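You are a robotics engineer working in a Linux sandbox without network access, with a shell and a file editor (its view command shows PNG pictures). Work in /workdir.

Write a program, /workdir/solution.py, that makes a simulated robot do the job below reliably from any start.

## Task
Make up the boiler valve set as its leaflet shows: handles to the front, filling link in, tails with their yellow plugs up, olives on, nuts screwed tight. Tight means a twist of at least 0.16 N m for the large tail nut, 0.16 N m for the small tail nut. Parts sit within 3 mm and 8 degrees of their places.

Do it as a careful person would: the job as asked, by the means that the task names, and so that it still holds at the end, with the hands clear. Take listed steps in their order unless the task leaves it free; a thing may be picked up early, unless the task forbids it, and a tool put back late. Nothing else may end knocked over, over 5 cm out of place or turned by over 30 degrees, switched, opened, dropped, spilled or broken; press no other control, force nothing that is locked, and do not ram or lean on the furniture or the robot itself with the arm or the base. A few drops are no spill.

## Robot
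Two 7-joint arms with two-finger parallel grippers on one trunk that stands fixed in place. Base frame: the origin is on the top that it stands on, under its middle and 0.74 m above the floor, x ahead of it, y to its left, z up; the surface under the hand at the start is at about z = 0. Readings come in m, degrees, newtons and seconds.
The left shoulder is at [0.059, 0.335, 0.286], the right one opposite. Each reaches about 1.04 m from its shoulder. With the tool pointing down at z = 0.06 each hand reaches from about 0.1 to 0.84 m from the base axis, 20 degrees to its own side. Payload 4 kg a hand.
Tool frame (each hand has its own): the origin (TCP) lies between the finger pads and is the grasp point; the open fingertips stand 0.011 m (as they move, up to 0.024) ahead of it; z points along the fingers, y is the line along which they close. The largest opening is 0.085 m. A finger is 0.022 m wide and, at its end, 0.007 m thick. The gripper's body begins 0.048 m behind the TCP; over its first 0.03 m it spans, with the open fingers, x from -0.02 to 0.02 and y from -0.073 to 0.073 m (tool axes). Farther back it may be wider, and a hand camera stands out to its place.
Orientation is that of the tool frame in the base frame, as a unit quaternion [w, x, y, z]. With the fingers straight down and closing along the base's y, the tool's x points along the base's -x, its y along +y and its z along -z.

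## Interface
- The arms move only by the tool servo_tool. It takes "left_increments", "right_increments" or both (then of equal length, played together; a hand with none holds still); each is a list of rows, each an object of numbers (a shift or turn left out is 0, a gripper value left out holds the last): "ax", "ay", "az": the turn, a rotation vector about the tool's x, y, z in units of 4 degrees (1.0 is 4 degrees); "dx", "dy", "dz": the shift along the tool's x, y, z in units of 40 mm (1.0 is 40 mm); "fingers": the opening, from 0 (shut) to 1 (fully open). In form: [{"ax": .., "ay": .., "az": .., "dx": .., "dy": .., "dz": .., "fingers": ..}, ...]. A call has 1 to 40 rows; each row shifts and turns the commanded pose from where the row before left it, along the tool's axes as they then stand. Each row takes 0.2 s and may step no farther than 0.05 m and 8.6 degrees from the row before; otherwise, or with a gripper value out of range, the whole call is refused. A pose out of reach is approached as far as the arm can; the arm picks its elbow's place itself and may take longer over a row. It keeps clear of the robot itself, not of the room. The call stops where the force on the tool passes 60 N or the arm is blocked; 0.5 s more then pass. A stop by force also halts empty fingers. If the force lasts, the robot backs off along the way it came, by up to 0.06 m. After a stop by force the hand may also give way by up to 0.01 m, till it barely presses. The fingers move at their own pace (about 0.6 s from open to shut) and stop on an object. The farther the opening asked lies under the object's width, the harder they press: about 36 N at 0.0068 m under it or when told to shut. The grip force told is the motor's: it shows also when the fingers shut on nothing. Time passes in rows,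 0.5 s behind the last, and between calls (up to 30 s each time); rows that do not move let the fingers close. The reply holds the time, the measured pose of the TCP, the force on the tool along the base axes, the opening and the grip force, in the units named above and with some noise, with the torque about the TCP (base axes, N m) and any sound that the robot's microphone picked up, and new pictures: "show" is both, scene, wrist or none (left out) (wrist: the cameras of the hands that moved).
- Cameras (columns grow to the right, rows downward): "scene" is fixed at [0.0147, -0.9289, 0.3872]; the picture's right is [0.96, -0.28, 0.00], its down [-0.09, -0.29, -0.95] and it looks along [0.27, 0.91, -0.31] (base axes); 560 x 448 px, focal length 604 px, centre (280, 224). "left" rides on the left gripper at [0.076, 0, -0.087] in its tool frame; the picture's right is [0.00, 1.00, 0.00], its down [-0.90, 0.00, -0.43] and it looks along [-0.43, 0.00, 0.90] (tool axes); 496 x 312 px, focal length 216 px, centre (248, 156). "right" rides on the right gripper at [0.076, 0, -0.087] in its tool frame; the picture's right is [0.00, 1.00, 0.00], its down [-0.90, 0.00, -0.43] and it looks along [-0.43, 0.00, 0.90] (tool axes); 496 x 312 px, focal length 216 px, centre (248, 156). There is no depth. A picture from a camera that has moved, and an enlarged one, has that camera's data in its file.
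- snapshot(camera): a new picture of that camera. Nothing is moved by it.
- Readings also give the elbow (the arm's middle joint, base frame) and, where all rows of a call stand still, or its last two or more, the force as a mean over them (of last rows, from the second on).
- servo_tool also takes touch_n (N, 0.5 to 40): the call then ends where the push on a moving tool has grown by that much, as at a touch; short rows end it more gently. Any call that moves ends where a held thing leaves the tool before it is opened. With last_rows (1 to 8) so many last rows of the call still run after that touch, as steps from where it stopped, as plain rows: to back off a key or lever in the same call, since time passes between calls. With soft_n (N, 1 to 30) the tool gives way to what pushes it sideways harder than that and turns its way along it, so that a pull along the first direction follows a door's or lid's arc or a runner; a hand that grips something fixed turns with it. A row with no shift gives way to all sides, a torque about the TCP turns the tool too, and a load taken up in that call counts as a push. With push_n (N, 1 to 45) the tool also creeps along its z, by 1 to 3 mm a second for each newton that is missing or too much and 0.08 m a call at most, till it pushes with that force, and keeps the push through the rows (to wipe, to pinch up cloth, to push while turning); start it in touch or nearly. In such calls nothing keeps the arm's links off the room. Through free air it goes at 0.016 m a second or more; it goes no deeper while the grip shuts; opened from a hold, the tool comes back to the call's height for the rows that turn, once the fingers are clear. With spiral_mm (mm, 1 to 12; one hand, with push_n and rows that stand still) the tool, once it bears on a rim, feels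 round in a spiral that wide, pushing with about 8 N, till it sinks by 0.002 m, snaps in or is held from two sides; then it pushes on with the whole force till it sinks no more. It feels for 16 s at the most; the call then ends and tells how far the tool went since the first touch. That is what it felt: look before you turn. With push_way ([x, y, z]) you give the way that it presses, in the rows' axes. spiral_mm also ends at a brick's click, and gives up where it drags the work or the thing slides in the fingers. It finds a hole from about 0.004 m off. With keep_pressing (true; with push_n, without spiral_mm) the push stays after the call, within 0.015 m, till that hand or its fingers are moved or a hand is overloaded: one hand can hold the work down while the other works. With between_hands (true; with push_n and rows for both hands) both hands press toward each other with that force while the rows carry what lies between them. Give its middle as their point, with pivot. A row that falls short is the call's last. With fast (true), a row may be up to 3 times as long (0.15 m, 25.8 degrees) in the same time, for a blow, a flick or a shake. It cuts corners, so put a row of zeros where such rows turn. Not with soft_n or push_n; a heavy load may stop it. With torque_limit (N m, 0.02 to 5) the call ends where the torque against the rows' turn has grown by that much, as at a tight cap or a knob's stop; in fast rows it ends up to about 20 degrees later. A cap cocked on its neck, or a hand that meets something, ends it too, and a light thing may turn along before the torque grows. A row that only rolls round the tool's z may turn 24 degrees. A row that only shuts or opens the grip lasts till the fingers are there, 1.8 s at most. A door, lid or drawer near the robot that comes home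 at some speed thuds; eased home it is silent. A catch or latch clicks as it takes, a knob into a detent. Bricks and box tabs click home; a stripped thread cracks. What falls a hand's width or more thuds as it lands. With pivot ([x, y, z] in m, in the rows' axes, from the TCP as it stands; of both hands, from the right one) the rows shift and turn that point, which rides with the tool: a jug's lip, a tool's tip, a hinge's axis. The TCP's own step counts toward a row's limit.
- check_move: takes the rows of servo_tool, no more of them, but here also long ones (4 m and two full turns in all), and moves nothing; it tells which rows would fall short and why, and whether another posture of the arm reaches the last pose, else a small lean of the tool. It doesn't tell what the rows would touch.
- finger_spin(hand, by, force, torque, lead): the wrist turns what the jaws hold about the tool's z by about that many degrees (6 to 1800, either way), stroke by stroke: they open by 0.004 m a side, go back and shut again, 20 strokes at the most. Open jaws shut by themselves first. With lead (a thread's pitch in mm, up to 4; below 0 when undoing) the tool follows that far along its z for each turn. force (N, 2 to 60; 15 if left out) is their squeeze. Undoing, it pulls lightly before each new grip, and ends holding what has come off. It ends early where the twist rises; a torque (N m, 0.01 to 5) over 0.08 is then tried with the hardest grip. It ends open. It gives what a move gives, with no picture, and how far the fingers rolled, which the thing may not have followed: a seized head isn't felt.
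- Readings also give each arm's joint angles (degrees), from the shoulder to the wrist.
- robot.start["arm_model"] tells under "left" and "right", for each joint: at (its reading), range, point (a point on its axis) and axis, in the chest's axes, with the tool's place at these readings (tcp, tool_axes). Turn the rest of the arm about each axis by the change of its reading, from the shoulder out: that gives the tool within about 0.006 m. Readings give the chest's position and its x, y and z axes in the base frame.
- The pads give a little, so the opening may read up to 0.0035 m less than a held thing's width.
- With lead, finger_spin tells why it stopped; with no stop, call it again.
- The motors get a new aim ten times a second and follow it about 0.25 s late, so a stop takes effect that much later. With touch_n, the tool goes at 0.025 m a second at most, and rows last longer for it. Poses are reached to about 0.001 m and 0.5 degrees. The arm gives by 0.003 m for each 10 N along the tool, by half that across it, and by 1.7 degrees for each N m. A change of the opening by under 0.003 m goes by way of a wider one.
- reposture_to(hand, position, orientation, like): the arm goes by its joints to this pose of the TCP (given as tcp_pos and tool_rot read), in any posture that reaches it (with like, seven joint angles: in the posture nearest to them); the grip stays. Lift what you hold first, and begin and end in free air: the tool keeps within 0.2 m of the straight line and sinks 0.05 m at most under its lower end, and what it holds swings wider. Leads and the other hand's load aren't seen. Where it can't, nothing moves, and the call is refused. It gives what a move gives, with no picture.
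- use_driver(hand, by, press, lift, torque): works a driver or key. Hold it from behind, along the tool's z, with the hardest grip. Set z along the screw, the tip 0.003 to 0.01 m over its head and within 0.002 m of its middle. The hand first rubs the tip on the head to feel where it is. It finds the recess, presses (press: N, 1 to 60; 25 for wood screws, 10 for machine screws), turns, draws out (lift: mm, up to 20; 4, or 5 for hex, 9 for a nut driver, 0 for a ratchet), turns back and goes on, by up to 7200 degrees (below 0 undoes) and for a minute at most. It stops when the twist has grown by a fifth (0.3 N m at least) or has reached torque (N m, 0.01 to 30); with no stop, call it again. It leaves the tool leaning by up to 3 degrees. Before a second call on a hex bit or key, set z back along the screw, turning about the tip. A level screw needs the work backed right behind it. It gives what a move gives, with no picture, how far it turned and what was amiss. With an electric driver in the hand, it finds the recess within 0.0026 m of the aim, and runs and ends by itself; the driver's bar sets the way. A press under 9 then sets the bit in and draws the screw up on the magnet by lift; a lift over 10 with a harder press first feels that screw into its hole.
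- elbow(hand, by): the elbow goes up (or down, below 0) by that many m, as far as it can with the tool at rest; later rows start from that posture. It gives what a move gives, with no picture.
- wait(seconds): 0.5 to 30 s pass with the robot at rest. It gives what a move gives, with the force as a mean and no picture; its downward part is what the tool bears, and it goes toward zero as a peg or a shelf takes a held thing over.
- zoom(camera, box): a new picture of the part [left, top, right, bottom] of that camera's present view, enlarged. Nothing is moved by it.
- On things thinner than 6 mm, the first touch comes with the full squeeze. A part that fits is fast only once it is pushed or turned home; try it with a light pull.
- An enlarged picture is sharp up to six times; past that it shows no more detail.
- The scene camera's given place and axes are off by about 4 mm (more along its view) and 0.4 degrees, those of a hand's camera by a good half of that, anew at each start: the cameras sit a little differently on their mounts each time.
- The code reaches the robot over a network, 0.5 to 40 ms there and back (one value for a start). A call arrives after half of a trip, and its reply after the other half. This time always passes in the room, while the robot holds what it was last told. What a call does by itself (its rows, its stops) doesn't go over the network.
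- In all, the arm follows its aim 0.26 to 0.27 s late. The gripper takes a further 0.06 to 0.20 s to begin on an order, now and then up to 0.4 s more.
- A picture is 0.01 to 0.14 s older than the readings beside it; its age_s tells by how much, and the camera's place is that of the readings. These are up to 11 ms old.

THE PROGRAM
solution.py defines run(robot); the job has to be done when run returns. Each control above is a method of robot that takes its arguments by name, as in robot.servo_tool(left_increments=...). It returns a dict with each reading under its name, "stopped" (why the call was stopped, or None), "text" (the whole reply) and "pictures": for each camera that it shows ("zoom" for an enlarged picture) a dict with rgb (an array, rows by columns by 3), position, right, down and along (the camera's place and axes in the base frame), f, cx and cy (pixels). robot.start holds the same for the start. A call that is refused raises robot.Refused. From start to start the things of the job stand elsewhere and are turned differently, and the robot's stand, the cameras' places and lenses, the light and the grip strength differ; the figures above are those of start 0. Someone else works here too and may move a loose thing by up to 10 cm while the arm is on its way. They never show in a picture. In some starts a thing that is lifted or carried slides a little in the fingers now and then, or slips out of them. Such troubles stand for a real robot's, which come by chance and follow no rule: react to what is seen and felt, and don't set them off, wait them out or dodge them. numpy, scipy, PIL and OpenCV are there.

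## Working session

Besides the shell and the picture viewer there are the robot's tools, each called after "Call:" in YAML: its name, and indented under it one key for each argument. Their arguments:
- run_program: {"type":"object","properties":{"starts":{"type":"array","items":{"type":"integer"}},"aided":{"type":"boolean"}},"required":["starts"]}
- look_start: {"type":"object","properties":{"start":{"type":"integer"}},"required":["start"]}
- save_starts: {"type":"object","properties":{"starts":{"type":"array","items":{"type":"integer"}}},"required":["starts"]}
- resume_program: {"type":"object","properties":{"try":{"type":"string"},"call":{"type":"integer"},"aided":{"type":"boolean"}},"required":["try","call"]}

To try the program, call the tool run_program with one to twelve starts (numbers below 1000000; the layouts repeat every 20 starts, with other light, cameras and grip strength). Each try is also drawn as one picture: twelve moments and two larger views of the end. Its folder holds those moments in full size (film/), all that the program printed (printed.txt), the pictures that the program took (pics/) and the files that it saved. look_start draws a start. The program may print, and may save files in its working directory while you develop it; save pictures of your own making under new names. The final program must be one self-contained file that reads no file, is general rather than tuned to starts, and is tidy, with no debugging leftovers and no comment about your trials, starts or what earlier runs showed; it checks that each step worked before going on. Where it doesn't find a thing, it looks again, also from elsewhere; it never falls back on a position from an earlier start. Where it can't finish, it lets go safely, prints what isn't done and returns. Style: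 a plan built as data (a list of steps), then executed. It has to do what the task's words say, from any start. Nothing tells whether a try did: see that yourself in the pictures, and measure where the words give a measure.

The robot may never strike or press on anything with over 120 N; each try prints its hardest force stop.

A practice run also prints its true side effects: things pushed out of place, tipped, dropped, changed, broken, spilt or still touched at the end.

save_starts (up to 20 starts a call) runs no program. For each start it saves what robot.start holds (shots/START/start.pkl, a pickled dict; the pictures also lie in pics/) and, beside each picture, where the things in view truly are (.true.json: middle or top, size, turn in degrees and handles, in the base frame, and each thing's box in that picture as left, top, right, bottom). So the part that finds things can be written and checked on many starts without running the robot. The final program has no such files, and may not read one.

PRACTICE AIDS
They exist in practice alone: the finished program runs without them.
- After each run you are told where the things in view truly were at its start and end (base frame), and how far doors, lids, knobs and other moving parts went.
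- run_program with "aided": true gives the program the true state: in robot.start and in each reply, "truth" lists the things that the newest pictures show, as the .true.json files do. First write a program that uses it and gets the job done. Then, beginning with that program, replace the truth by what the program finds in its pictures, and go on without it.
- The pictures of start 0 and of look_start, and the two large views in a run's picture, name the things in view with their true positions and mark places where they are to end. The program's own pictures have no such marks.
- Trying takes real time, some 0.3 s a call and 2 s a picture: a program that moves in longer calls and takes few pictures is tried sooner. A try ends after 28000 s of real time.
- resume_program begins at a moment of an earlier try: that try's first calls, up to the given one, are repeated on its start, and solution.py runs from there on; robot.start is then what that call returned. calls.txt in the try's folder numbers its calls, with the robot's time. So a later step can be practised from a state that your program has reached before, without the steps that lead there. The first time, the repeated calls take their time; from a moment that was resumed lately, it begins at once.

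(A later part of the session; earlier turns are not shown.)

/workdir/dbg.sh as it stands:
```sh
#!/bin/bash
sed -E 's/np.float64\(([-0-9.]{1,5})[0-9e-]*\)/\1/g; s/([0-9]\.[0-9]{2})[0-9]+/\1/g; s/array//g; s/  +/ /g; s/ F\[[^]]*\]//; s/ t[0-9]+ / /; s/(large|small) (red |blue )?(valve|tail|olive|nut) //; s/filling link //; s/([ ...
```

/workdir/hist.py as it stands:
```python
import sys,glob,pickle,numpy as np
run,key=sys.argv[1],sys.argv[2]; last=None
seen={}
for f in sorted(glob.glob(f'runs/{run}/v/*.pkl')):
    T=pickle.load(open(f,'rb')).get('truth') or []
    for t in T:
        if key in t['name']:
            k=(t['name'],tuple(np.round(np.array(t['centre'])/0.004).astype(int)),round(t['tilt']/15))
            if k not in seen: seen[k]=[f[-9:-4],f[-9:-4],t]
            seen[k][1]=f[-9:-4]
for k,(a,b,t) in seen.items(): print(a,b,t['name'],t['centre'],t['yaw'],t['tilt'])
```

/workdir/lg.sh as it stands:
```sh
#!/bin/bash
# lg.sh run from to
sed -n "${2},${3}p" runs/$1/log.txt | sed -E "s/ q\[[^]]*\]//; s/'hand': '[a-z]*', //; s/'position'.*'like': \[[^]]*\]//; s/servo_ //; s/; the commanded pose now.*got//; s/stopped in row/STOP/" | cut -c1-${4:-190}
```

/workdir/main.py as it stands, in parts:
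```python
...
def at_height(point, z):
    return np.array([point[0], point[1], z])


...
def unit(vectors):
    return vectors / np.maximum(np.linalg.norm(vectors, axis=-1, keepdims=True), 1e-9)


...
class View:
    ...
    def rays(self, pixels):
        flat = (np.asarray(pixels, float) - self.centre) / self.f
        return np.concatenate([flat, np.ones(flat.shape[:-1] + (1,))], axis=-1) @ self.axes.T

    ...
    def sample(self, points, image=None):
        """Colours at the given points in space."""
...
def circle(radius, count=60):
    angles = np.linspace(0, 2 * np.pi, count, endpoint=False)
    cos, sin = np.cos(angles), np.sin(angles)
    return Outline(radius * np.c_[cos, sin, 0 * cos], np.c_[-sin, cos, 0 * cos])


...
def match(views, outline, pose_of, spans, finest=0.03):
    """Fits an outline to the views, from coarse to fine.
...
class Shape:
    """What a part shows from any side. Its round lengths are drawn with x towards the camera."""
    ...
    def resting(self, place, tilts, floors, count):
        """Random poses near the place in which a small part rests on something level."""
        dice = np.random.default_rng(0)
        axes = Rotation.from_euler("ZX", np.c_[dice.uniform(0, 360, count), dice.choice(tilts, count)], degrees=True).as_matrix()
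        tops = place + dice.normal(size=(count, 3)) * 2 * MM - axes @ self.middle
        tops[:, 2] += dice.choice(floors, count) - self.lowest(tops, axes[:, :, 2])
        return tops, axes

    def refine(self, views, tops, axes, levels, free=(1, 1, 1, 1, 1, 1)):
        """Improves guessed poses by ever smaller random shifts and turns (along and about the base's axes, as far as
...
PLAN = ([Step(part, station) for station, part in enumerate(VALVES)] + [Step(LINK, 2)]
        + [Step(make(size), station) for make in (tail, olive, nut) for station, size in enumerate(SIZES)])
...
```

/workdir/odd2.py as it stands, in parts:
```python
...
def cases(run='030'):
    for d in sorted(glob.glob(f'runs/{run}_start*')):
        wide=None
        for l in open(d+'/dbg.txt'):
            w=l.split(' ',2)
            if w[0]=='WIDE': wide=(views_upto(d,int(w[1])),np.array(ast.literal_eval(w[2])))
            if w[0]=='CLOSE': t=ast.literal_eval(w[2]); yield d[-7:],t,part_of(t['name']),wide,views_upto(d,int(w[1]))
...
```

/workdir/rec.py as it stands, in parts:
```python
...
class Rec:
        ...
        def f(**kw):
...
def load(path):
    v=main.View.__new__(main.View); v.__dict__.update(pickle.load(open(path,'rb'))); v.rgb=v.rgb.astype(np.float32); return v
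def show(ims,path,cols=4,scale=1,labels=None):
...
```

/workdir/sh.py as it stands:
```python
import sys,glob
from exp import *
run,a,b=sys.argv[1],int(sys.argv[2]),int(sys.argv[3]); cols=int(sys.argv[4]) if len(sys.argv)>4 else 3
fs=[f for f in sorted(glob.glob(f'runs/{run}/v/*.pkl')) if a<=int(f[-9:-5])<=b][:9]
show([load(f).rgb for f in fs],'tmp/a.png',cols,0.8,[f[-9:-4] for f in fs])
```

```bash
cd /workdir && ./dbg.sh 032_start57 330 | awk '/DROP/{f=1} f' | grep -v -E "carry|target|slide|hover|down w|seated|felt" | head -90; python3 hist.py 032_start57 olive
```

```text
DROP 4 plain 0.10
at place 3: dropped
#194 trouble w0.0 dropped
#209 confirm w39.3 ([212, 310, 42], ([0.21, 0.31, 0.04], 6.63))
#215 gripped w19.1 err[-0.3 -0. -0. ] yaw-83.0 tilt0
#247 confirm w42.0 ([331, -437, 97], ([0.33, -0.44, 0.1 ], 0.0))
#257 gripped w22.0 err[ 0.3 -0.1 0. ] yaw-98.0 tilt0
#283 confirm w34.9 ([357, -254, 97], ([0.36, -0.25, 0.1 ], 0.0))
#287 gripped w14.8 err[ 0.3 0.3 -0. ] yaw-98.0 tilt0
#314 confirm w34.2 ([349, -314, 97], ([0.35, -0.31, 0.1 ], 0.0))
#319 gripped w14.9 err[-0. -0.3 -0. ] yaw-98.0 tilt0
#350 confirm w41.8 ([340, -375, 97], ([0.34, -0.38, 0.1 ], 0.0))
#357 gripped w22.2 err[0.7 0. 0. ] yaw-98.0 tilt0
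#388 confirm w44.9 ([188, -353, 32], ([0.19, -0.35, 0.03], 0.0))
#395 gripped w25.0 err[-0.2 -0.5 0. ] yaw-98.0 tilt0
#426 confirm w37.5 ([267, -302, 32], None)
#429 confirm w37.5 ([197, -293, 32], ([0.2 , -0.29, 0.03], 0.0))
#434 gripped w17.7 err[ 0.2 -0.1 -0. ] yaw-97.0 tilt1
#464 confirm w38.3 ([267, -302, 32], None)
#467 confirm w38.3 ([279, -242, 32], None)
#470 confirm w38.3 ([205, -232, 32], ([0.2 , -0.23, 0.03], 0.0))
#475 gripped w18.0 err[ 0.8 0.1 -0. ] yaw-98.0 tilt0
DROP 11 off 0.11
at place 3: dropped
#484 trouble w0.0 dropped
#497 confirm w37.4 ([268, -304, 32], None)
#500 confirm w37.4 ([348, -268, 32], None)
#503 confirm w37.4 ([206, -232, 32], None)
#506 confirm w37.4 ([195, -294, 32], None)
#509 confirm w37.4 ([186, -354, 32], None)
#512 confirm w37.4 ([178, -414, 32], None)
#517 confirm w37.4 ([348, -313, 32], None)
#520 confirm w37.4 ([356, -254, 32], None)
#531 confirm w37.8 ([350, -267, 32], None)
#534 confirm w37.8 ([269, -301, 32], None)
#537 confirm w37.8 ([198, -294, 32], None)
#540 confirm w37.8 ([206, -233, 32], None)
#543 confirm w37.8 ([186, -354, 32], None)
#546 confirm w37.8 ([178, -418, 32], None)
#551 confirm w37.4 ([348, -313, 32], None)
#554 confirm w37.4 ([263, -364, 32], None)
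at place 3: the small olive is not to be seen standing on its board
#554 trouble w37.4 the small olive is not to be seen standing on its board
#570 confirm w45.2 ([178, -415, 32], ([0.18, -0.42, 0.03], 0.0))
#578 gripped w25.3 err[0.2 0. 0. ] yaw-98.0 tilt0
DROP 12 plain 0.17
at place 4: dropped
#586 trouble w0.1 dropped
#600 confirm w45.0 ([350, -269, 32], None)
#603 confirm w45.0 ([268, -303, 32], None)
#606 confirm w45.0 ([187, -353, 32], None)
#609 confirm w45.0 ([259, -366, 32], None)
#612 confirm w45.0 ([184, -416, 32], ([0.19, -0.42, 0.03], 0.0))
#616 gripped w25.5 err[-5.7 0.1 8.9] yaw-100.0 tilt43
at place 4: the large olive does not go home
#707 trouble w24.4 the large olive does not go home
#740 confirm w45.1 ([349, -269, 32], None)
#745 confirm w45.1 ([181, -414, 32], None)
#748 confirm w45.1 ([259, -366, 32], None)
#751 confirm w45.1 ([190, -353, 32], None)
#754 confirm w45.1 ([268, -302, 32], None)
#757 confirm w45.1 ([253, -426, 32], None)
#760 confirm w45.1 ([331, -430, 32], None)
#763 confirm w45.1 ([340, -372, 32], None)
#774 confirm w45.2 ([349, -269, 32], None)
#777 confirm w45.2 ([262, -363, 32], None)
#780 confirm w45.2 ([190, -352, 32], None)
#783 confirm w45.2 ([181, -415, 32], None)
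#786 confirm w45.2 ([269, -303, 32], None)
#789 confirm w45.2 ([253, -426, 32], None)
#792 confirm w45.2 ([332, -431, 32], None)
#795 confirm w45.2 ([340, -372, 32], None)
at place 4: the large olive is not to be seen standing on its board
#795 trouble w45.2 the large olive is not to be seen standing on its board
#813 strays w85.3 ([246, -177, 166], [([270, -304, 32], 0, 0.73), ([349, -269, 32], 0, 0.71), ([239, -139, 15], 0, 0.67), ([203, -229, 32], 0, 0.66), ([195, -289, 32], 0, 0.62), ([347, -313, 24], 0, 0.61), ([356, -252, 24], 0, 0.47)]
 truth [[239, -139, 12], 180)]
#828 examined w85.3 
#843 examined w85.3 
#854 examined w85.3 ([238, -139, 15], 0, 0.89)
#860 rescue w30.4 ([226, -134, 32], -25, 54)
 truth [[239, -139, 12], 180)]
at place 3: the right arm did not get through: out of reach
#861 trouble w30.4 the right arm did not get through: out of reach
#877 strays w85.2 ([246, -177, 166], [([270, -304, 32], 0, 0.73), ([349, -269, 32], 0, 0.69), ([239, -139, 15], 0, 0.68), ([195, -289, 32], 0, 0.64), ([203, -229, 32], 0, 0.63), ([347, -314, 24], 0, 0.6), ([355, -252, 24], 0, 0.45)]
 truth [[239, -139, 12], 180)]
#892 examined w85.2 
#907 examined w85.2 
#918 examined w85.2 ([238, -139, 15], 0, 0.9)
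#925 rescue w30.4 ([225, -136, 32], -12, 54)
 truth [[239, -139, 12], 180)]
0003r 0397r large tail olive [0.179, -0.416, 0.028] -98.0 0
0003r 0477r small tail olive [0.204, -0.232, 0.029] -98.0 0
0003r 0436r small tail olive [0.196, -0.293, 0.029] -98.0 0
0003r 0397r large tail olive [0.187, -0.355, 0.028] -98.0 0
0402r 0580r large tail olive [0.178, -0.416, 0.028] -98.0 0
0402r 0402r large tail olive [0.247, 0.078, 0.196] -98.0 0
0405r 0405r large tail olive [0.288, 0.077, 0.196] -98.0 0
0415r 0415r large tail olive [0.286, 0.079, 0.189] -98.0 0
0426r 0765r large tail olive [0.286, 0.08, 0.107] -94.0 0
0441r 0441r small tail olive [0.244, 0.014, 0.198] -97.0 1
0444r 0444r small tail olive [0.285, 0.016, 0.199] -97.0 1
0453r 0453r small tail olive [0.285, 0.014, 0.189] -97.0 1
0464r 1351r small tail olive [0.285, 0.014, 0.107] -95.0 0
0490r 0933r small tail olive [0.239, -0.139, 0.012] 94.0 180
0591r 0618r large tail olive [0.184, -0.418, 0.028] -102.0 44
0623r 0623r large tail olive [0.239, -0.121, 0.196] -99.0 42
0626r 0626r large tail olive [0.279, -0.121, 0.197] -99.0 42
0635r 0635r large tail olive [0.28, -0.119, 0.189] -92.0 20
0639r 0639r large tail olive [0.28, -0.119, 0.196] -90.0 1
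0644r 0683r large tail olive [0.278, -0.119, 0.187] -90.0 1
0648r 0687r large tail olive [0.278, -0.119, 0.193] -90.0 1
0654r 0668r large tail olive [0.281, -0.118, 0.187] -90.0 2
0658r 0672r large tail olive [0.281, -0.118, 0.192] -90.0 2
0692r 0692r large tail olive [0.276, -0.119, 0.187] -90.0 2
0696r 0696r large tail olive [0.277, -0.119, 0.193] -90.0 2
0705r 0705r large tail olive [0.282, -0.119, 0.186] -90.0 2
0713r 0713r large tail olive [0.501, -0.39, 0.267] -89.0 41
0724r 1402r large tail olive [0.581, -0.426, 0.004] 20.0 0
0942r 0942r small tail olive [0.497, -0.39, 0.267] 103.0 141
0953r 1346r small tail olive [0.56, -0.345, 0.004] 126.0 180
```

```bash
cd /workdir && ./dbg.sh 032_start57 330 | awk '/^#925/{f=1} f' | grep -v -E "carry|target|slide|hover|down w|seated|felt" | head -60; echo; ./dbg.sh 032_start55 300 | awk '/DROP (9|1[0-2])/{f=1} f' | grep -v -E "carry|target|slide|hover|down w|seated|felt|confirm.*None" | head -60; python3 hist.py 032_start55 olive | tail -8
```

```text
#925 rescue w30.4 ([225, -136, 32], -12, 54)
 truth [[239, -139, 12], 180)]
#931 gripped w18.3 err[ 0.5 -0.8 -0.1] yaw94.0 tilt180
at place 3: the right arm did not get through: out of reach
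#936 trouble w18.3 the right arm did not get through: out of reach
#963 strays w85.1 ([560, -345, 0. ], []
 truth [[560, -345, 4], 180)]
#978 strays w85.1 ([246, -177, 166], [([270, -304, 32], 0, 0.73), ([349, -269, 32], 0, 0.69), ([195, -290, 32], 0, 0.65), ([203, -229, 32], 0, 0.65), ([347, -314, 24], 0, 0.62), ([355, -252, 24], 0, 0.46)]
 truth [[560, -345, 4], 180)]
#993 examined w85.1 
#1008 examined w85.1 
#1019 examined w85.1 ([195, -290, 32], 0, 0.53)
#1022 confirm w37.8 ([195, -290, 32], None)
#1029 rescue w31.0 ([198, -290, 53], 15, -24)
 truth []
at place 3: the fingers did not close on the small olive
#1034 trouble w0.0 the fingers did not close on the small olive
#1053 strays w84.8 ([560, -345, 0. ], []
 truth [[560, -345, 4], 180)]
#1068 strays w84.8 ([246, -177, 166], [([270, -303, 32], 0, 0.73), ([348, -268, 32], 0, 0.69), ([195, -288, 32], 0, 0.65), ([203, -228, 32], 0, 0.63), ([346, -313, 24], 0, 0.62), ([355, -252, 24], 0, 0.46)]
 truth []
#1083 examined w84.8 
#1098 examined w84.8 
#1109 examined w84.8 ([194, -293, 32], 0, 0.53)
#1116 rescue w30.3 ([198, -297, 52], 137, 32)
 truth []
at place 3: the fingers did not close on the small olive
#1123 trouble w0.0 the fingers did not close on the small olive
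#1142 strays w85.5 ([560, -345, 0. ], []
 truth [[560, -345, 4], 180)]
#1157 strays w85.5 ([246, -177, 166], [([270, -303, 32], 0, 0.71), ([349, -268, 32], 0, 0.68), ([194, -289, 32], 0, 0.66), ([202, -229, 32], 0, 0.66), ([345, -312, 24], 0, 0.63), ([354, -251, 24], 0, 0.46)]
 truth []
#1172 examined w85.5 
#1187 examined w85.5 
#1198 examined w85.5 ([194, -293, 32], 0, 0.53)
#1205 rescue w29.9 ([195, -287, 52], -99, 34)
 truth []
at place 3: the fingers did not close on the small olive
#1210 trouble w12.8 the fingers did not close on the small olive
#1229 strays w84.8 ([560, -345, 0. ], [([559, -345, 15], 0, 0.44)]
 truth [[560, -345, 4], 180)]
#1244 examined w84.8 
#1259 strays w84.8 ([246, -177, 166], [([270, -303, 32], 0, 0.75), ([349, -268, 32], 0, 0.69), ([194, -288, 32], 0, 0.65), ([203, -228, 32], 0, 0.65), ([346, -313, 24], 0, 0.61), ([355, -251, 24], 0, 0.44)]
 truth []
#1274 examined w84.8 
#1289 examined w84.8 
#1300 examined w84.8 ([194, -291, 24], 0, 0.64)
#1311 examined w84.8 ([203, -228, 32], 0, 0.55)
#1314 confirm w37.1 ([203, -228, 32], None)
#1321 rescue w30.9 ([202, -228, 52], 28, -16)
 truth []
at place 3: the fingers did not close on the small olive
#1327 trouble w0.0 the fingers did not close on the small olive
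#1346 strays w85.3 ([560, -345, 0. ], []
 truth [[560, -345, 4], 180)]
#1361 strays w85.3 ([246, -177, 166], [([269, -301, 32], 0, 0.73), ([348, -266, 32], 0, 0.7), ([202, -227, 32], 0, 0.66), ([194, -287, 32], 0, 0.66), ([345, -311, 24], 0, 0.62), ([353, -250, 24], 0, 0.45)]
 truth []
#1376 examined w85.3 
#1391 examined w85.3 
#1402 examined w85.3 ([202, -227, 32], 0, 0.54)

DROP 11 odd 0.1
at place 3: dropped
#767 trouble w0.0 dropped
#786 strays w85.3 ([335, -36, 181], [([361, 47, 16], 90, 0.44)]
 truth [[335, -38, 107], 0)]
#801 examined w85.3 
at place 3: the small olive is not to be seen standing on its board
#869 trouble w37.4 the small olive is not to be seen standing on its board
#887 strays w85.3 ([335, 28, 181], []
 truth [[335, 28, 107], 0), [236, -396, 28], 0)]
#910 confirm w45.2 ([237, -396, 32], ([0.24, -0.4 , 0.03], 0.0))
#916 gripped w25.2 err[-0.5 0.4 0. ] yaw-99.0 tilt0
at place 4: the large olive is not in its place
#939 trouble w32.6 the large olive is not in its place
#963 strays w85.4 ([334, -168, 181], [([313, -297, 32], 0, 0.6), ([257, -274, 24], 0, 0.51), ([223, -248, 15], 0, 0.43)]
 truth [[335, 28, 107], 0), [335, -168, 107], 0)]
#978 examined w85.4 
#993 examined w85.4 
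#1004 examined w85.4 
#1019 strays w85.4 ([335, 28, 181], []
 truth [[335, 28, 107], 0), [335, -168, 107], 0)]
at place 4: the large olive is not to be seen standing on its board
#1083 trouble w45.2 the large olive is not to be seen standing on its board
#1101 strays w85.3 ([297, -331, 172], [([313, -297, 32], 0, 0.76), ([320, -349, 32], 0, 0.72), ([289, -332, 24], 0, 0.69), ([235, -396, 32], 0, 0.65), ([225, -457, 32], 0, 0.6), ([245, -335, 32], 0, 0.6), ([255, -276, 32], 0, 0.6), ([302, -470, 24], 0, 0.47), ([397, -361, 24], 0, 0.45)]
 truth [[291, -333, 21], 0)]
#1116 examined w85.3 
#1131 examined w85.3 
#1146 examined w85.3 ([290, -333, 24], 0, 0.78)
#1149 confirm w37.6 ([290, -333, 24], ([0.29, -0.33, 0.02], -140.54))
#1158 gripped w17.4 err[ 0.5 -0.1 -0. ] yaw-90.0 tilt0
#1196 strays w84.9 ([334, -168, 181], [([313, -297, 32], 0, 0.61), ([257, -274, 24], 0, 0.53), ([223, -248, 15], 0, 0.43)]
 truth [[335, 28, 107], 0), [335, -168, 107], 0)]
#1211 examined w84.9 
#1226 examined w84.9 
#1237 examined w84.9 
#1252 strays w84.9 ([335, 28, 181], []
 truth [[335, 28, 107], 0), [335, -168, 107], 0)]
#1331 strays w85.1 ([334, -369, 50], [([311, -410, 32], 0, 0.72), ([301, -471, 32], 0, 0.72), ([312, -296, 32], 0, 0.69), ([319, -345, 32], 0, 0.68), ([225, -455, 32], 0, 0.65), ([377, -482, 24], 0, 0.63), ([235, -395, 32], 0, 0.61), ([387, -422, 24], 0, 0.58), ([248, -336, 24], 0, 0.52)]
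 truth [[335, 28, 107], 0), [335, -168, 107], 0)]
#1346 examined w85.1 
#1361 examined w85.1 
#1376 examined w85.1 
#1391 examined w85.1 
#1402 examined w85.1 ([225, -456, 32], 0, 0.54)
Traceback (most recent call last):
 File "/workdir/droptest.py", line 45, in run
 try: main.run(robot)
 ~~~~~~~~^^^^^^^
 File "/workdir/main.py", line 1610, in run
 self.attempt(arm, step, thorough)
 ~~~~~~~~~~~~^^^^^^^^^^^^^^^^^^^^^
 File "/workdir/main.py", line 1564, in attempt
 self.pick(arm, part, *self.find(arm, part, thorough))
 ~~~~~~~~~^^^^^^^^^^^^^^^^^^^^^
 File "/workdir/main.py", line 1187, in find
 for seen, stray in self.likely(arm, part, thorough):
 ~~~~~~~~~~~^^^^^^^^^^^^^^^^^^^^^
 File "/workdir/main.py", line 1226, in <genexpr>
0926r 0926r large tail olive [0.336, -0.169, 0.196] -99.0 0
0933r 0933r large tail olive [0.335, -0.169, 0.19] -99.0 0
0945r 1402r large tail olive [0.335, -0.169, 0.107] -102.0 0
1160r 1160r small tail olive [0.291, -0.334, 0.021] -90.0 0
1165r 1165r small tail olive [0.298, -0.106, 0.196] -90.0 0
1168r 1168r small tail olive [0.34, -0.105, 0.195] -90.0 0
1175r 1175r small tail olive [0.336, -0.103, 0.19] -90.0 0
1186r 1402r small tail olive [0.335, -0.103, 0.107] -90.0 0
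```

```bash
cd /workdir && ./dbg.sh 032_start55 200 | awk '/^#916/{f=1} f' | head -14; ./lg.sh 032_start55 930 950 210; echo; grep -h felt runs/032_start*/dbg.txt | grep olive | awk '{print $3,$6,$NF}' | sort | uniq -c | awk '{printf "%s:%s:%s:%s  ",$1,$2,$3,$4}'
```

```text
#916 gripped w25.2 err[-0.5 0.4 0. ] yaw-99.0 tilt0
#920 carry w25.2 0.0
#923 target w25.2 ([334, -168, 181], 0.01, 0.64) err[-0.4 0.2 0. ] yaw-99.0 tilt0
#926 slide w25.2 (-0.41, 0.57)
#931 hover w25.2 err[ 0.1 -0.1 -0.3] yaw-99.0 tilt0
#934 down w25.2 6.01
#937 felt w22.2 False
at place 4: the large olive is not in its place
#939 trouble w32.6 the large olive is not in its place
#948 felt w22.1 False
#963 strays w85.4 ([334, -168, 181], [([313, -297, 32], 0, 0.6), ([257, -274, 24], 0, 0.51), ([223, -248, 15], 0, 0.43)]
 truth [[335, 28, 107], 0), [335, -168, 107], 0)]
#978 examined w85.4 
#993 examined w85.4 
#930 1181.4 r n1  p[341.1, -167.5, 209.3] F[-0.9, 0.3, -0.9] T[-0.03, -0.02, 0.02] w25.2 g29.6 J[8, 21, -21, 104, -1, 70, -28]  
#931 1182.2 r n1  p[340.9, -169.1, 209.7] F[0.6, 0.3, -0.5] T[0.05, 0.0, 0.03] w25.2 g29.9 J[8, 21, -20, 104, 0, 70, -28]  
#932 1182.9 r n1  p[341.0, -168.9, 209.6] F[-0.5, 0.5, 0.1] T[0.01, 0.0, 0.0] w25.2 g29.8 J[8, 21, -20, 104, 0, 70, -28]  
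#933 zoom {'camera': 'right', 'box': [116, 105, 381, 272]}
#934 1190.8 r n37 {'touch_n': 5} p[340.6, -168.5, 131.6] F[-0.7, -0.3, 0.9] T[0.04, -0.02, 0.02] w25.2 g29.5 J[10, 28, -19, 110, 2, 57, -29] STOP 37 (right hand): the force on the tool changed by as much as was
#935 1191.8 r n1  p[339.7, -168.1, 131.7] F[0.7, -0.5, 1.3] T[0.0, 0.01, -0.02] w32.3 g0.0 J[10, 28, -19, 111, 2, 57, -29]  
#936 1192.5 r n1 {'touch_n': 5} p[340.8, -168.4, 131.3] F[-0.4, -0.5, 2.3] T[-0.01, 0.02, 0.0] w32.3 g0.1 J[10, 28, -19, 110, 2, 57, -29]  
#937 1193.7 r n1  p[342.0, -168.4, 133.6] F[1.1, 0.6, 7.9] T[-0.08, -0.04, 0.01] w22.2 g29.8 J[10, 28, -19, 110, 2, 57, -29]  
#938 1195.0 r n1  p[342.0, -168.5, 133.7] F[-0.1, -0.1, 0.6] T[0.01, 0.02, 0.04] w32.6 g0.0 J[10, 28, -19, 110, 2, 57, -29]  
#939 1196.3 r n4  p[339.9, -169.5, 204.0] F[0.5, 0.4, 0.1] T[0.01, -0.01, 0.01] w32.6 g0.1 J[9, 21, -20, 105, 0, 69, -28]  
#940 1197.5 r n3  p[339.9, -169.6, 204.1] F[-0.7, 0.2, -0.3] T[-0.01, 0.0, 0.03] w32.6 g0.0 J[9, 21, -20, 105, -1, 69, -28]  
#941 1198.8 r n4  p[353.2, -169.6, 249.1] F[-0.3, 0.2, 0.0] T[0.03, -0.01, 0.01] w32.6 g0.1 J[8, 19, -20, 98, -1, 78, -27]  
#942 1199.6 r n1  p[352.9, -169.7, 248.3] F[-0.1, 0.5, -0.4] T[0.01, 0.01, -0.02] w32.6 g0.0 J[8, 19, -20, 98, -1, 78, -27]  
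#943 1200.9 r n4  p[335.7, -168.5, 236.1] F[-0.3, 0.3, 0.8] T[0.02, 0.03, -0.02] w34.8 g0.0 J[12, 8, -21, 113, 3, 60, -34]  
#944 1201.6 r n1  p[335.7, -168.5, 235.9] F[0.3, -0.6, -0.5] T[0.0, 0.01, -0.01] w34.8 g0.0 J[12, 8, -21, 113, 3, 60, -34]  
#945 zoom {'camera': 'right', 'box': [194, 132, 303, 200]}
#946 1202.9 r n3  p[344.3, -166.9, 237.1] F[-0.5, -0.5, -0.6] T[-0.01, 0.0, -0.01] w34.8 g0.1 J[9, 22, -19, 98, -2, 79, -27]  
#947 1207.8 r n22 {'touch_n': 5} p[341.3, -166.7, 131.6] F[-0.6, 0.7, 0.0] T[0.01, 0.02, -0.05] w34.8 g0.0 J[10, 31, -18, 107, 0, 61, -27]  
#948 1209.0 r n1  p[342.0, -167.3, 133.3] F[1.8, -1.8, 3.1] T[-0.08, -0.02, 0.01] w22.1 g29.6 J[10, 31, -18, 107, 0, 62, -27]  
#949 1210.3 r n1  p[342.0, -167.5, 133.4] F[-1.0, -1.4, 0.3] T[0.0, 0.0, -0.04] w32.8 g0.1 J[10, 31, -18, 107, 0, 62, -28]  
#950 1211.7 r n4  p[342.9, -167.1, 208.0] F[0.0, 0.2, -0.4] T[0.02, -0.03, -0.03] w32.8 g0.0 J[9, 24, -18, 101, -2, 74, -27]  

1:large:w21.4:False  1:large:w21.9:False  1:large:w22.0:False  1:large:w22.1:False  1:large:w22.2:False  1:large:w22.3:False  1:large:w23.6:True  1:large:w24.3:True  1:large:w24.4:True  2:large:w24.7:True  1:small:w15.0:False  1:small:w17.2:True  1:small:w17.5:True  1:small:w17.7:True  1:small:w17.8:True  1:small:w18.0:True  1:small:w18.2:True  
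```

```bash
cd /workdir && ./dbg.sh 032_start62 250 | awk '/DROP (9|1[0-2])/{f=1} f' | grep -v -E "carry|target|slide|hover|down w|seated|felt|confirm.*None" | head -50; python3 sh.py 032_start57 1280 1312 3
```

```text
DROP 9 off 0.13
at place 1: dropped
#449 trouble w0.0 dropped
#462 confirm w45.3 ([241, -382, 32], ([0.24, -0.38, 0.03], 0.0))
#466 gripped w24.8 err[ 0.3 0.1 -0. ] yaw-86.0 tilt0
#498 confirm w36.9 ([229, -198, 32], ([0.23, -0.2 , 0.03], 0.0))
#504 gripped w18.1 err[-0.3 -0.4 1. ] yaw-86.0 tilt4
#538 confirm w37.3 ([233, -260, 32], ([0.23, -0.26, 0.03], 0.0))
#542 gripped w17.9 err[-0.1 -0.2 0. ] yaw-84.0 tilt0
DROP 11 plain 0.10
at place 3: dropped
#550 trouble w0.3 dropped
#574 confirm w37.9 ([230, -198, 32], ([0.23, -0.2 , 0.03], 0.0))
at place 3: the fingers did not close on the small olive
#579 trouble w15.0 the fingers did not close on the small olive
at place 3: the small olive is not to be seen standing on its board
#643 trouble w37.2 the small olive is not to be seen standing on its board
at place 4: the large olive is not to be seen standing on its board
#706 trouble w45.2 the large olive is not to be seen standing on its board
#720 strays w85.3 ([238, -258, 155], [([227, -196, 24], 0, 0.87), ([232, -258, 24], 0, 0.86), ([236, -320, 32], 0, 0.81), ([240, -382, 32], 0, 0.77), ([303, -190, 32], 0, 0.74), ([303, -242, 32], 0, 0.72), ([258, -268, 24], 0, 0.65), ([315, -314, 24]
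 truth [[258, -269, 21], 180)]
#731 examined w85.3 ([228, -197, 24], 0, 0.74)
#741 rescue w30.3 ([226, -198, 44], 40, -10)
 truth [[258, -269, 21], 180)]
#745 gripped w16.6 err[ 30.2 -72.1 0. ] yaw-129.0 tilt180
at place 3: the arm was blocked; the commanded pose is now the measured one
#750 trouble w0.0 the arm was blocked; the commanded pose is now the measured one
#767 strays w85.2 ([334, -288, 75], [([316, -347, 24], 0, 0.85), ([293, -289, 24], 0, 0.84), ([300, -383, 24], 0, 0.74), ([338, -404, 32], 0, 0.68), ([349, -328, 32], 0, 0.65), ([437, -232, 24], 0, 0.49), ([380, -417, 32], 0, 0.45)]
 truth [[300, -384, 21], 180)]
#782 examined w85.2 ([317, -347, 24], 0, 0.76)
#785 confirm w38.0 ([317, -347, 24], ([0.32, -0.35, 0.02], -157.93))
#793 gripped w16.7 err[-16.5 -35.6 0. ] yaw-101.0 tilt180
at place 3: the held thing left the tool; the commanded pose is now the measured one
#798 trouble w0.0 the held thing left the tool; the commanded pose is now the measured one
#812 strays w85.1 ([315, -335, 219], [([253, -347, 24], 0, 0.87), ([227, -291, 24], 0, 0.86), ([280, -402, 32], 0, 0.76), ([307, -458, 32], 0, 0.71), ([366, -224, 24], 0, 0.67), ([393, -279, 24], 0, 0.53)]
 truth [[582, -394, 4], 180)]
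#827 examined w85.1 ([254, -346, 24], 0, 0.74)
at place 3: there is no bare table to set a part down on
#834 trouble w85.1 there is no bare table to set a part down on
#850 strays w85.1 ([315, -335, 219], [([254, -347, 24], 0, 0.85), ([226, -291, 24], 0, 0.84), ([280, -402, 32], 0, 0.73), ([307, -458, 32], 0, 0.7), ([366, -224, 24], 0, 0.67), ([393, -278, 24], 0, 0.53)]
 truth []
#865 examined w85.1 ([253, -346, 24], 0, 0.74)
at place 3: there is no bare table to set a part down on
#872 trouble w85.3 there is no bare table to set a part down on
#888 strays w85.3 ([315, -335, 219], [([254, -347, 24], 0, 0.84), ([280, -402, 32], 0, 0.75), ([307, -458, 32], 0, 0.71), ([366, -224, 24], 0, 0.66), ([227, -292, 32], 0, 0.65), ([393, -278, 24], 0, 0.54)]
 truth []
#903 examined w85.3 ([253, -346, 24], 0, 0.76)
at place 3: there is no bare table to set a part down on
#910 trouble w85.3 there is no bare table to set a part down on
#926 strays w85.3 ([315, -335, 219], [([254, -347, 24], 0, 0.86), ([280, -402, 32], 0, 0.76), ([307, -458, 32], 0, 0.7), ([227, -292, 32], 0, 0.68), ([366, -224, 24], 0, 0.67), ([393, -279, 24], 0, 0.55)]
```

```bash
cd /workdir && ls runs/032_start62/v | awk '$0>="0706" && $0<="0732"' | tr '\n' ' '; python3 sh.py 032_start62 706 732 3; cat rec.py
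```

```text
0706r.pkl 0706r.png 0714r.pkl 0714r.png 0717r.pkl 0717r.png 0720r.pkl 0720r.png 0725r.pkl 0725r.png 0728r.pkl 0728r.png 0731r.pkl 0731r.png """dev: recording proxy + helpers"""
import pickle, os, numpy as np, main
from PIL import Image
VERB=[1]
def fill(start):
    import re
    n=int(re.search(r'start(\d+)',os.getcwd()).group(1))%20
    base=pickle.load(open(f'/workdir/shots/{n}/start.pkl','rb')); d=dict(start)
    d['pictures']={**base['pictures'],**(start.get('pictures') or {})}; d.setdefault('arm_model',base['arm_model']); return d
class Rec:
    def __init__(s,robot):
        s._r=robot; s.start=fill(robot.start); s.Refused=robot.Refused; s.n=0; s.truth=robot.start.get('truth'); s.log=open('log.txt','w')
    def __getattr__(s,name):
        def f(**kw):
            r=getattr(s._r,name)(**kw); s.n+=1
            if r.get('truth'): s.truth=r['truth']
            h=kw.get('hand') or ('left' if 'left_increments' in kw else 'right' if 'right_increments' in kw else None)
            o={k:v for k,v in kw.items() if 'increments' not in k}
            if h and 'time_s' in r:
                rows=kw.get(h+'_increments',[])
                s.log.write(f"#{s.n} {r['time_s']} {name[:6]} {h[0]} n{len(rows)} {o if o else ''} p{np.round(np.array(r[h+'_tcp_pos'])*1000,1).tolist()} q{r[h+'_tool_rot']} F{r[h+'_force']} T{r[h+'_ft_torque']} w{r[h+'_width']*1000:.1f} g{r[h+'_gripper_force']} J{[round(a) for a in r[h+'_joint angles']]} {r['stopped'] or ''} {({k:v for k,v in r.items() if not k.startswith(('left','right','chest','stopped in')) and k not in ('stopped','text','time_s','pictures','truth','taken')} or '')}\n")
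            else: s.log.write(f"#{s.n} {name} {o}\n")
            if any(w in (r.get('text') or '') for w in('reach','short','commanded')) and not r.get('stopped'): open('text.txt','a').write(f"#{s.n} {r['text']}\n")
            s.log.flush(); s.last=r
            return r
        return f
def keep(view,name):
    os.makedirs('v',exist_ok=True)
    d=dict(view.__dict__); d['rgb']=view.rgb.astype(np.uint8); pickle.dump(d,open(f'v/{name}.pkl','wb')); Image.fromarray(d['rgb']).save(f'v/{name}.png'); return view
def load(path):
    v=main.View.__new__(main.View); v.__dict__.update(pickle.load(open(path,'rb'))); v.rgb=v.rgb.astype(np.float32); return v
def show(ims,path,cols=4,scale=1,labels=None):
    import cv2
    ims=[np.clip(i,0,255).astype(np.uint8) for i in ims]; ims=[np.dstack([i]*3) if i.ndim==2 else i for i in ims]
    if scale!=1: ims=[cv2.resize(i,None,fx=scale,fy=scale,interpolation=cv2.INTER_AREA if scale<1 else cv2.INTER_CUBIC) for i in ims]
    h=max(i.shape[0] for i in ims); w=max(i.shape[1] for i in ims); M=np.zeros((h*((len(ims)+cols-1)//cols),w*cols,3),np.uint8)
    for k,i in enumerate(ims):
        M[k//cols*h:k//cols*h+i.shape[0],k%cols*w:k%cols*w+i.shape[1]]=i
        if labels: cv2.putText(M,str(labels[k]),(k%cols*w+2,k//cols*h+11),0,0.4,(0,255,255),1)
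    Image.fromarray(M).save(path)
```

View /workdir/tmp/a.png

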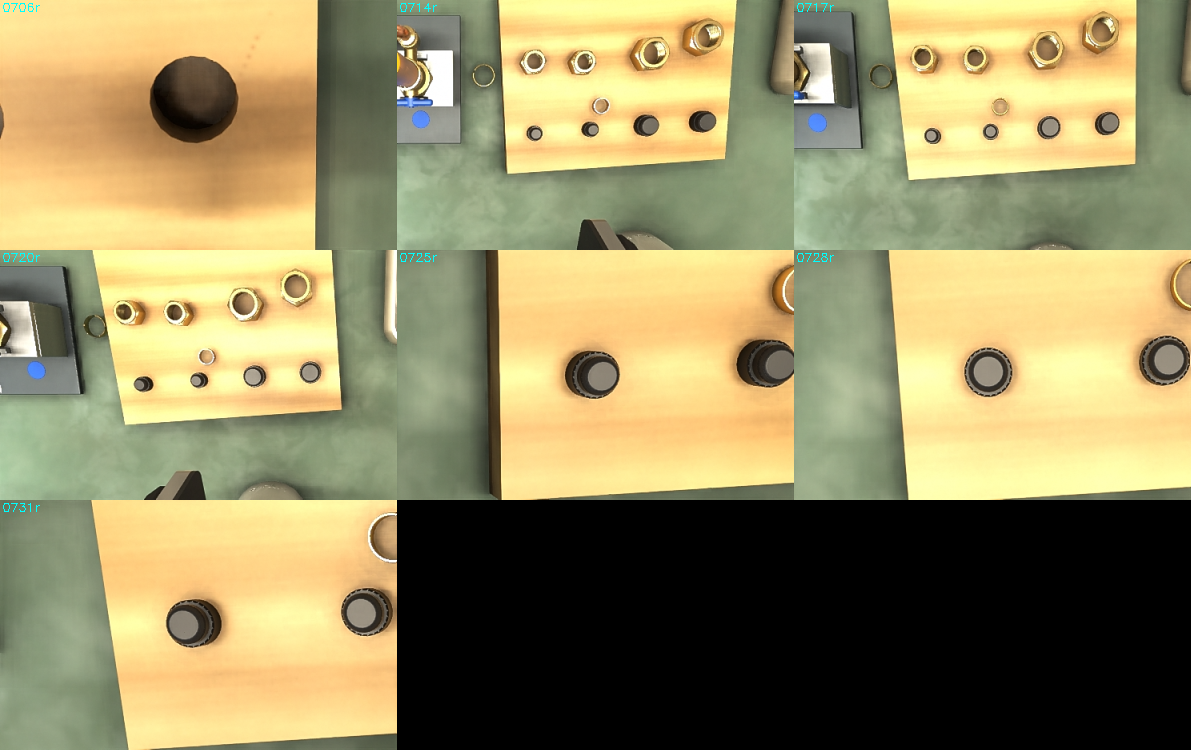

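```bash
cd /workdir && cat odd2.py | head -40; cat > ds.py <<'EOF'
"""dev: labelled triples of views from the runs"""
from exp import *
import glob,re,main
from devrun import part_name
PARTS={s.part.name:s.part for s in PLAN}
def centre(views,z=None):
    A=np.zeros((3,3)); b=np.zeros(3)
    for v in views:
        r=unit(v.rays(np.array(v.rgb.shape[1::-1])/2)); M=np.eye(3)-np.outer(r,r); A+=M; b+=M@v.eye
    return np.linalg.solve(A,b)
def triples(pattern,tag,families):
    for d in sorted(glob.glob(pattern)):
        fs=sorted(glob.glob(d+'/v/*.pkl')); ns=np.array([int(f[-9:-5]) for f in fs])
        for l in open(d+'/dbg.txt'):
            m=re.match(r'#(\d+) t\d+ (.*?) '+tag+' ',l)
            if m and m.group(2) in PARTS and PARTS[m.group(2)].family in families:
                k=np.searchsorted(ns,int(m.group(1)),'right')
                yield d[5:],int(m.group(1)),PARTS[m.group(2)],fs[max(0,k-3):k],l
def truths(views):
    T={}
    for v in views:
        for t in v.truth or []: T[(t['name'],tuple(np.round(np.array(t['centre'])/0.006)))]=t
    return list(T.values())
def near(views,p,r): return [t for t in truths(views) if np.linalg.norm(np.array(t['centre'])-p)<r]
EOF
python3 - <<'EOF'
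from ds import *
for tag in ('strays','examined','confirm'):
    for fam in ('olive','nut','valve','tail','link'):
        print(tag,fam,sum(1 for _ in triples('runs/03[12]_*',tag,[fam])),end='; ')
    print()
EOF
nproc; free -g | head -2; du -sh runs
```

```text
from exp import *
import glob,ast
from t2 import part_of
def views_upto(d,n,k=3):
    fs=[f for f in sorted(glob.glob(d+'/v/*.pkl')) if int(f[-9:-5])<=n]; return [load(f) for f in fs[-k:]]
def cases(run='030'):
    for d in sorted(glob.glob(f'runs/{run}_start*')):
        wide=None
        for l in open(d+'/dbg.txt'):
            w=l.split(' ',2)
            if w[0]=='WIDE': wide=(views_upto(d,int(w[1])),np.array(ast.literal_eval(w[2])))
            if w[0]=='CLOSE': t=ast.literal_eval(w[2]); yield d[-7:],t,part_of(t['name']),wide,views_upto(d,int(w[1]))
if __name__=='__main__':
    ims=[];lab=[]
    for d,t,p,wide,close in cases():
        if (p.family=='nut' and t['tilt']>4) or (p.family=='olive' and 4<t['tilt']<170) or p.family=='link' and t['centre'][2]>0.035:
            for v in close[:2]: ims.append(v.rgb[:,60:436]); lab.append(f"{d} {p.name} {t['tilt']}")
    show(ims,'tmp/a.png',6,0.66,lab); print(len(ims))
strays olive 80; strays nut 9; strays valve 252; strays tail 94; strays link 128; 
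examined olive 187; examined nut 9; examined valve 130; examined tail 64; examined link 13; 
confirm olive 327; confirm nut 23; confirm valve 122; confirm tail 97; confirm link 48; 
2
               total        used        free      shared  buff/cache   available
Mem:               3           0           3           0           0           3
8.7G	runs
```

```bash
cd /workdir && cat > t17.py <<'EOF'
from ds import *
from odd2 import cases
def rests(part,views,point):
    shape=Shape(part)
    return [shape.refine(views,*shape.resting(point,[tilt],shape.floors,1500),[(1,10),(0.6,4),(0.35,2)],LEVEL) for tilt in (0,90)]
def feats(part,views,s):
    out=[]
    for v in views:
        ring=circle(1.0,36).points
        L=lambda P: v.sample(P[None])[0]
        floor=s.top[2]-part.length
        around=np.median(L(at_height(s.top,min(floor,0.017))+ring*(part.width/2+0.006)),0)
        rim=L(np.vstack([s.top+ring*r*MM for r in part.rim]+[s.top+ring*np.mean(part.rim)*MM]))
        ins=np.median(L(at_height(s.top,floor)+np.vstack([ring*r*MM for r in (1,2,3)])),0)
        out.append([np.median(rim.mean(1))/around.mean(),np.percentile(rim.mean(1),75)/around.mean(),np.median(rim[:,0]-rim[:,2])/around.mean(),ins.mean()/around.mean(),(around[0]-around[1])/around.mean()])
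    return np.mean(out,0)
rows=[];seen=set()
def one(tag,part,views,p):
    T=near(views,p,0.012)
    lab=' '.join(f"{t['name'].replace(' tail','')} z{t['centre'][2]*1000:.0f} t{t['tilt']}" for t in T) or '-'
    key=(tag.split('#')[0],part.name,lab,tuple(np.round(p[:2]/0.02)))
    if key in seen: return
    seen.add(key)
    s=rests(part,views,p)[0]
    rows.append((lab,f"{tag} {part.name[0]} z{s.top[2]*1000:.0f} sc{s.score:.2f} {feats(part,views,s)} {lab}"))
for d,n,part,fs,l in triples('runs/03[12]_*','examined',['olive']):
    views=[load(f) for f in fs]; one(f'{d[-2:]}#{n}',part,views,centre(views))
for d,t,p,wide,close in cases():
    if p.family=='olive': one(d[-2:]+'#',p,close,np.array(t['centre']))
for lab,r in sorted(rows,key=lambda r:('olive' in r[0],r[0])):
    if 'nut' not in lab: print(r)
EOF
OMP_NUM_THREADS=1 python3 t17.py
```

```text
41#555 l z7 sc0.20 [0.82 0.98 0.29 0.76 0.21] -
41#566 l z24 sc0.39 [0.97 1.01 0.62 0.39 0.28] -
41#658 l z24 sc0.69 [0.37 0.53 0.19 0.69 0.27] -
41#669 l z24 sc0.68 [0.45 0.66 0.22 0.69 0.3 ] -
41#699 l z32 sc0.58 [1.29 1.8  0.5  0.9  0.36] -
41#729 l z15 sc0.59 [0.77 0.97 0.58 0.6  0.3 ] -
41#744 l z15 sc0.60 [0.75 0.97 0.57 0.62 0.3 ] -
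41#770 l z24 sc0.40 [0.95 0.99 0.61 0.36 0.28] -
41#859 l z24 sc0.42 [0.93 0.97 0.62 0.37 0.27] -
41#870 l z24 sc0.39 [0.96 1.   0.61 0.38 0.28] -
41#926 l z7 sc0.21 [0.69 1.24 0.34 0.77 0.4 ] -
41#941 l z7 sc0.23 [0.93 1.76 0.32 1.88 0.16] -
41#1129 l z32 sc0.28 [0.89 1.2  0.46 0.85 0.57] -
41#1142 l z15 sc0.32 [0.94 1.05 0.43 0.61 0.16] -
41#1166 l z15 sc0.31 [1.48 1.59 0.94 1.47 0.1 ] -
41#1179 l z15 sc0.34 [0.95 1.   0.5  0.5  0.16] -
41#1201 l z15 sc0.30 [1.51 1.56 0.89 1.44 0.01] -
41#1223 l z15 sc0.25 [1.01 1.07 0.52 1.02 0.21] -
41#1234 l z15 sc0.24 [1.02 1.05 0.56 0.99 0.23] -
41#1256 l z15 sc0.24 [1.02 1.1  0.5  1.04 0.21] -
41#1282 l z7 sc0.24 [1.03 1.1  0.46 1.04 0.21] -
44#557 s z24 sc0.72 [0.35 0.47 0.19 0.36 0.33] -
44#645 s z24 sc0.71 [0.37 0.48 0.18 0.36 0.32] -
44#689 s z32 sc0.61 [0.69 0.71 0.16 0.71 0.36] -
44#1009 s z15 sc0.61 [0.76 0.95 0.61 0.48 0.37] -
44#1024 s z15 sc0.63 [0.77 0.96 0.59 0.47 0.37] -
44#1091 s z15 sc0.63 [0.76 0.97 0.59 0.47 0.37] -
44#1104 s z7 sc0.41 [0.48 0.62 0.31 0.6  0.38] -
44#1119 s z7 sc0.41 [0.48 0.58 0.3  0.59 0.38] -
44#1206 s z24 sc0.59 [0.75 0.82 0.2  0.81 0.38] -
44#1280 s z7 sc0.27 [1.72 2.4  0.41 2.39 0.01] -
48#1299 l z24 sc0.63 [0.36 0.49 0.16 0.65 0.33] -
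50#582 s z24 sc0.68 [0.35 0.5  0.14 0.4  0.32] -
50#615 s z24 sc0.38 [0.89 1.43 0.49 1.42 0.34] -
50#745 s z15 sc0.62 [0.77 0.97 0.54 0.47 0.33] -
50#760 s z15 sc0.59 [0.73 0.96 0.55 0.49 0.34] -
50#782 s z32 sc0.54 [0.68 0.74 0.1  0.73 0.33] -
50#832 s z7 sc0.40 [0.5  0.63 0.27 0.61 0.35] -
50#939 s z7 sc0.22 [ 1.06  1.1  -1.15  1.09  0.01] -
50#1029 s z7 sc0.41 [0.51 0.57 0.28 0.58 0.35] -
50#1122 s z32 sc0.53 [0.68 0.73 0.1  0.73 0.34] -
50#1153 s z15 sc0.57 [0.38 0.51 0.25 0.49 0.22] -
55#801 s z24 sc0.17 [2.47 2.8  0.02 2.61 0.07] -
55#993 l z24 sc0.42 [0.92 0.97 0.61 0.32 0.3 ] -
55#1004 l z15 sc0.32 [1.63 1.72 0.96 1.73 0.04] -
55#1402 l z24 sc0.65 [0.41 0.62 0.14 0.63 0.26] -
57#1019 s z24 sc0.69 [0.3  0.48 0.14 0.36 0.32] -
57#1311 s z24 sc0.69 [0.3  0.49 0.15 0.37 0.32] -
62#731 s z24 sc0.74 [0.32 0.51 0.13 0.37 0.18] -
62#782 s z24 sc0.76 [0.28 0.47 0.13 0.31 0.22] -
62#827 s z24 sc0.74 [0.28 0.47 0.13 0.36 0.2 ] -
62#975 s z24 sc0.72 [0.32 0.54 0.13 0.38 0.21] -
62#1371 l z24 sc0.75 [0.3  0.5  0.14 0.64 0.24] -
62#1386 l z24 sc0.43 [0.93 0.96 0.58 0.34 0.19] -
62#1397 l z24 sc0.43 [0.97 1.   0.53 0.37 0.16] -
15# l z32 sc0.08 [0.98 1.03 1.35 1.05 1.24] large olive z-727 t90
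t0# l z24 sc0.88 [1.92 2.13 0.29 1.03 0.44] large olive z21 t180
15# l z24 sc0.80 [1.26 1.5  0.34 1.06 0.23] large olive z21 t180
18# l z24 sc0.85 [1.41 1.61 0.24 0.98 0.28] large olive z21 t180
t3# l z24 sc0.85 [1.5  1.69 0.32 0.9  0.33] large olive z21 t180
44#700 s z32 sc0.70 [0.75 0.81 0.2  0.79 0.38] large olive z28 t0
44#1035 s z32 sc0.71 [0.75 0.81 0.19 0.8  0.38] large olive z28 t0
45#671 s z32 sc0.64 [0.78 0.82 0.08 0.79 0.3 ] large olive z28 t0
45#782 l z32 sc0.88 [1.57 1.68 0.19 0.63 0.3 ] large olive z28 t0
48#1113 l z32 sc0.88 [1.54 1.81 0.12 0.68 0.33] large olive z28 t0
50#571 s z32 sc0.66 [0.77 0.84 0.13 0.82 0.34] large olive z28 t0
18# l z15 sc0.55 [0.43 0.64 0.23 0.48 0.31] large olive z28 t45
44#429 l z32 sc0.90 [1.46 1.62 0.26 0.67 0.35] large olive z29 t0
t6# l z15 sc0.25 [0.92 0.98 0.43 0.82 0.18] large olive z30 t90
62#1047 l z7 sc0.80 [ 1.49  2.09  0.3   0.86 -0.09] large olive z4 t0
62#1082 l z7 sc0.79 [ 1.4   1.75  0.33  0.87 -0.09] large olive z4 t0
t6# l z7 sc0.77 [ 1.6   2.02  0.48  0.95 -0.18] large olive z4 t0
t9# l z7 sc0.60 [ 1.7   2.27  0.71  0.99 -0.02] large olive z4 t0
t0# l z7 sc0.58 [0.85 1.15 0.61 0.89 0.  ] large olive z4 t180
t9# l z7 sc0.81 [ 1.45  1.96  0.61  0.92 -0.09] large olive z4 t180
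57#854 s z15 sc0.89 [2.25 2.74 0.32 0.9  0.05] small olive z12 t180
55#1146 s z24 sc0.77 [1.21 1.32 0.27 0.82 0.27] small olive z21 t0
15# s z24 sc0.81 [1.2  1.43 0.2  0.79 0.21] small olive z21 t0
t3# s z24 sc0.82 [1.4  1.51 0.29 0.76 0.32] small olive z21 t0
t6# s z24 sc0.81 [1.27 1.43 0.12 0.84 0.19] small olive z21 t0
45#716 s z24 sc0.86 [1.37 1.86 0.32 0.77 0.29] small olive z21 t180
t0# s z24 sc0.81 [1.21 1.45 0.55 0.84 0.46] small olive z21 t180
15# s z24 sc0.80 [1.29 1.54 0.22 0.89 0.24] small olive z21 t180
t9# s z24 sc0.86 [1.33 1.56 0.22 0.85 0.27] small olive z21 t180
44#506 s z32 sc0.87 [1.37 1.54 0.18 0.63 0.33] small olive z29 t0
44#586 s z32 sc0.88 [1.36 1.48 0.18 0.63 0.33] small olive z29 t0
48#1061 s z32 sc0.86 [1.5  1.71 0.09 0.64 0.31] small olive z29 t0
t0# s z32 sc0.92 [1.7  1.88 0.21 0.66 0.41] small olive z29 t0
18# s z32 sc0.91 [1.33 1.51 0.19 0.65 0.28] small olive z29 t0
18# s z32 sc0.90 [1.32 1.45 0.25 0.65 0.28] small olive z29 t0
50#542 s z32 sc0.77 [0.86 1.13 0.56 0.52 0.32] small olive z30 t20
t9# s z7 sc0.36 [ 0.91  1.44  0.48  0.58 -0.1 ] small olive z4 t0
57#1244 s z7 sc0.75 [ 0.96  1.32  0.71  0.69 -0.07] small olive z4 t180
t6# s z7 sc0.80 [ 2.23  2.49  0.07  0.73 -0.17] small olive z4 t180
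```

```bash
cd /workdir && cat > t18.py <<'EOF'
from ds import *
from odd2 import cases
ims=[];lab=[]
for d,t,p,wide,close in cases():
    if p.family=='olive' and (4<t['tilt']<170 and t['centre'][2]>0 or t['centre'][2]<0.006 and 'small' in t['name'] and d[-1]=='9'):
        for v in close: ims.append(v.rgb[:,60:436]); lab.append(f"{d} {p.name} {t['tilt']}")
for d,n,part,fs,l in triples('runs/03[12]_*','examined',['olive']):
    if (d[-2:],n) in (('50',542),('57',1244)):
        for f in fs: ims.append(load(f).rgb[:,60:436]); lab.append(f"{d} {n}")
for f in ['runs/032_start57/v/0612r.pkl']+sorted(glob.glob('runs/032_start57/v/096[03]r.pkl')): ims.append(load(f).rgb[:,60:436]); lab.append(f[-9:])
show(ims,'tmp/a.png',6,0.6,lab); print(len(ims))
EOF
OMP_NUM_THREADS=1 python3 t18.py
```

```text
17
```

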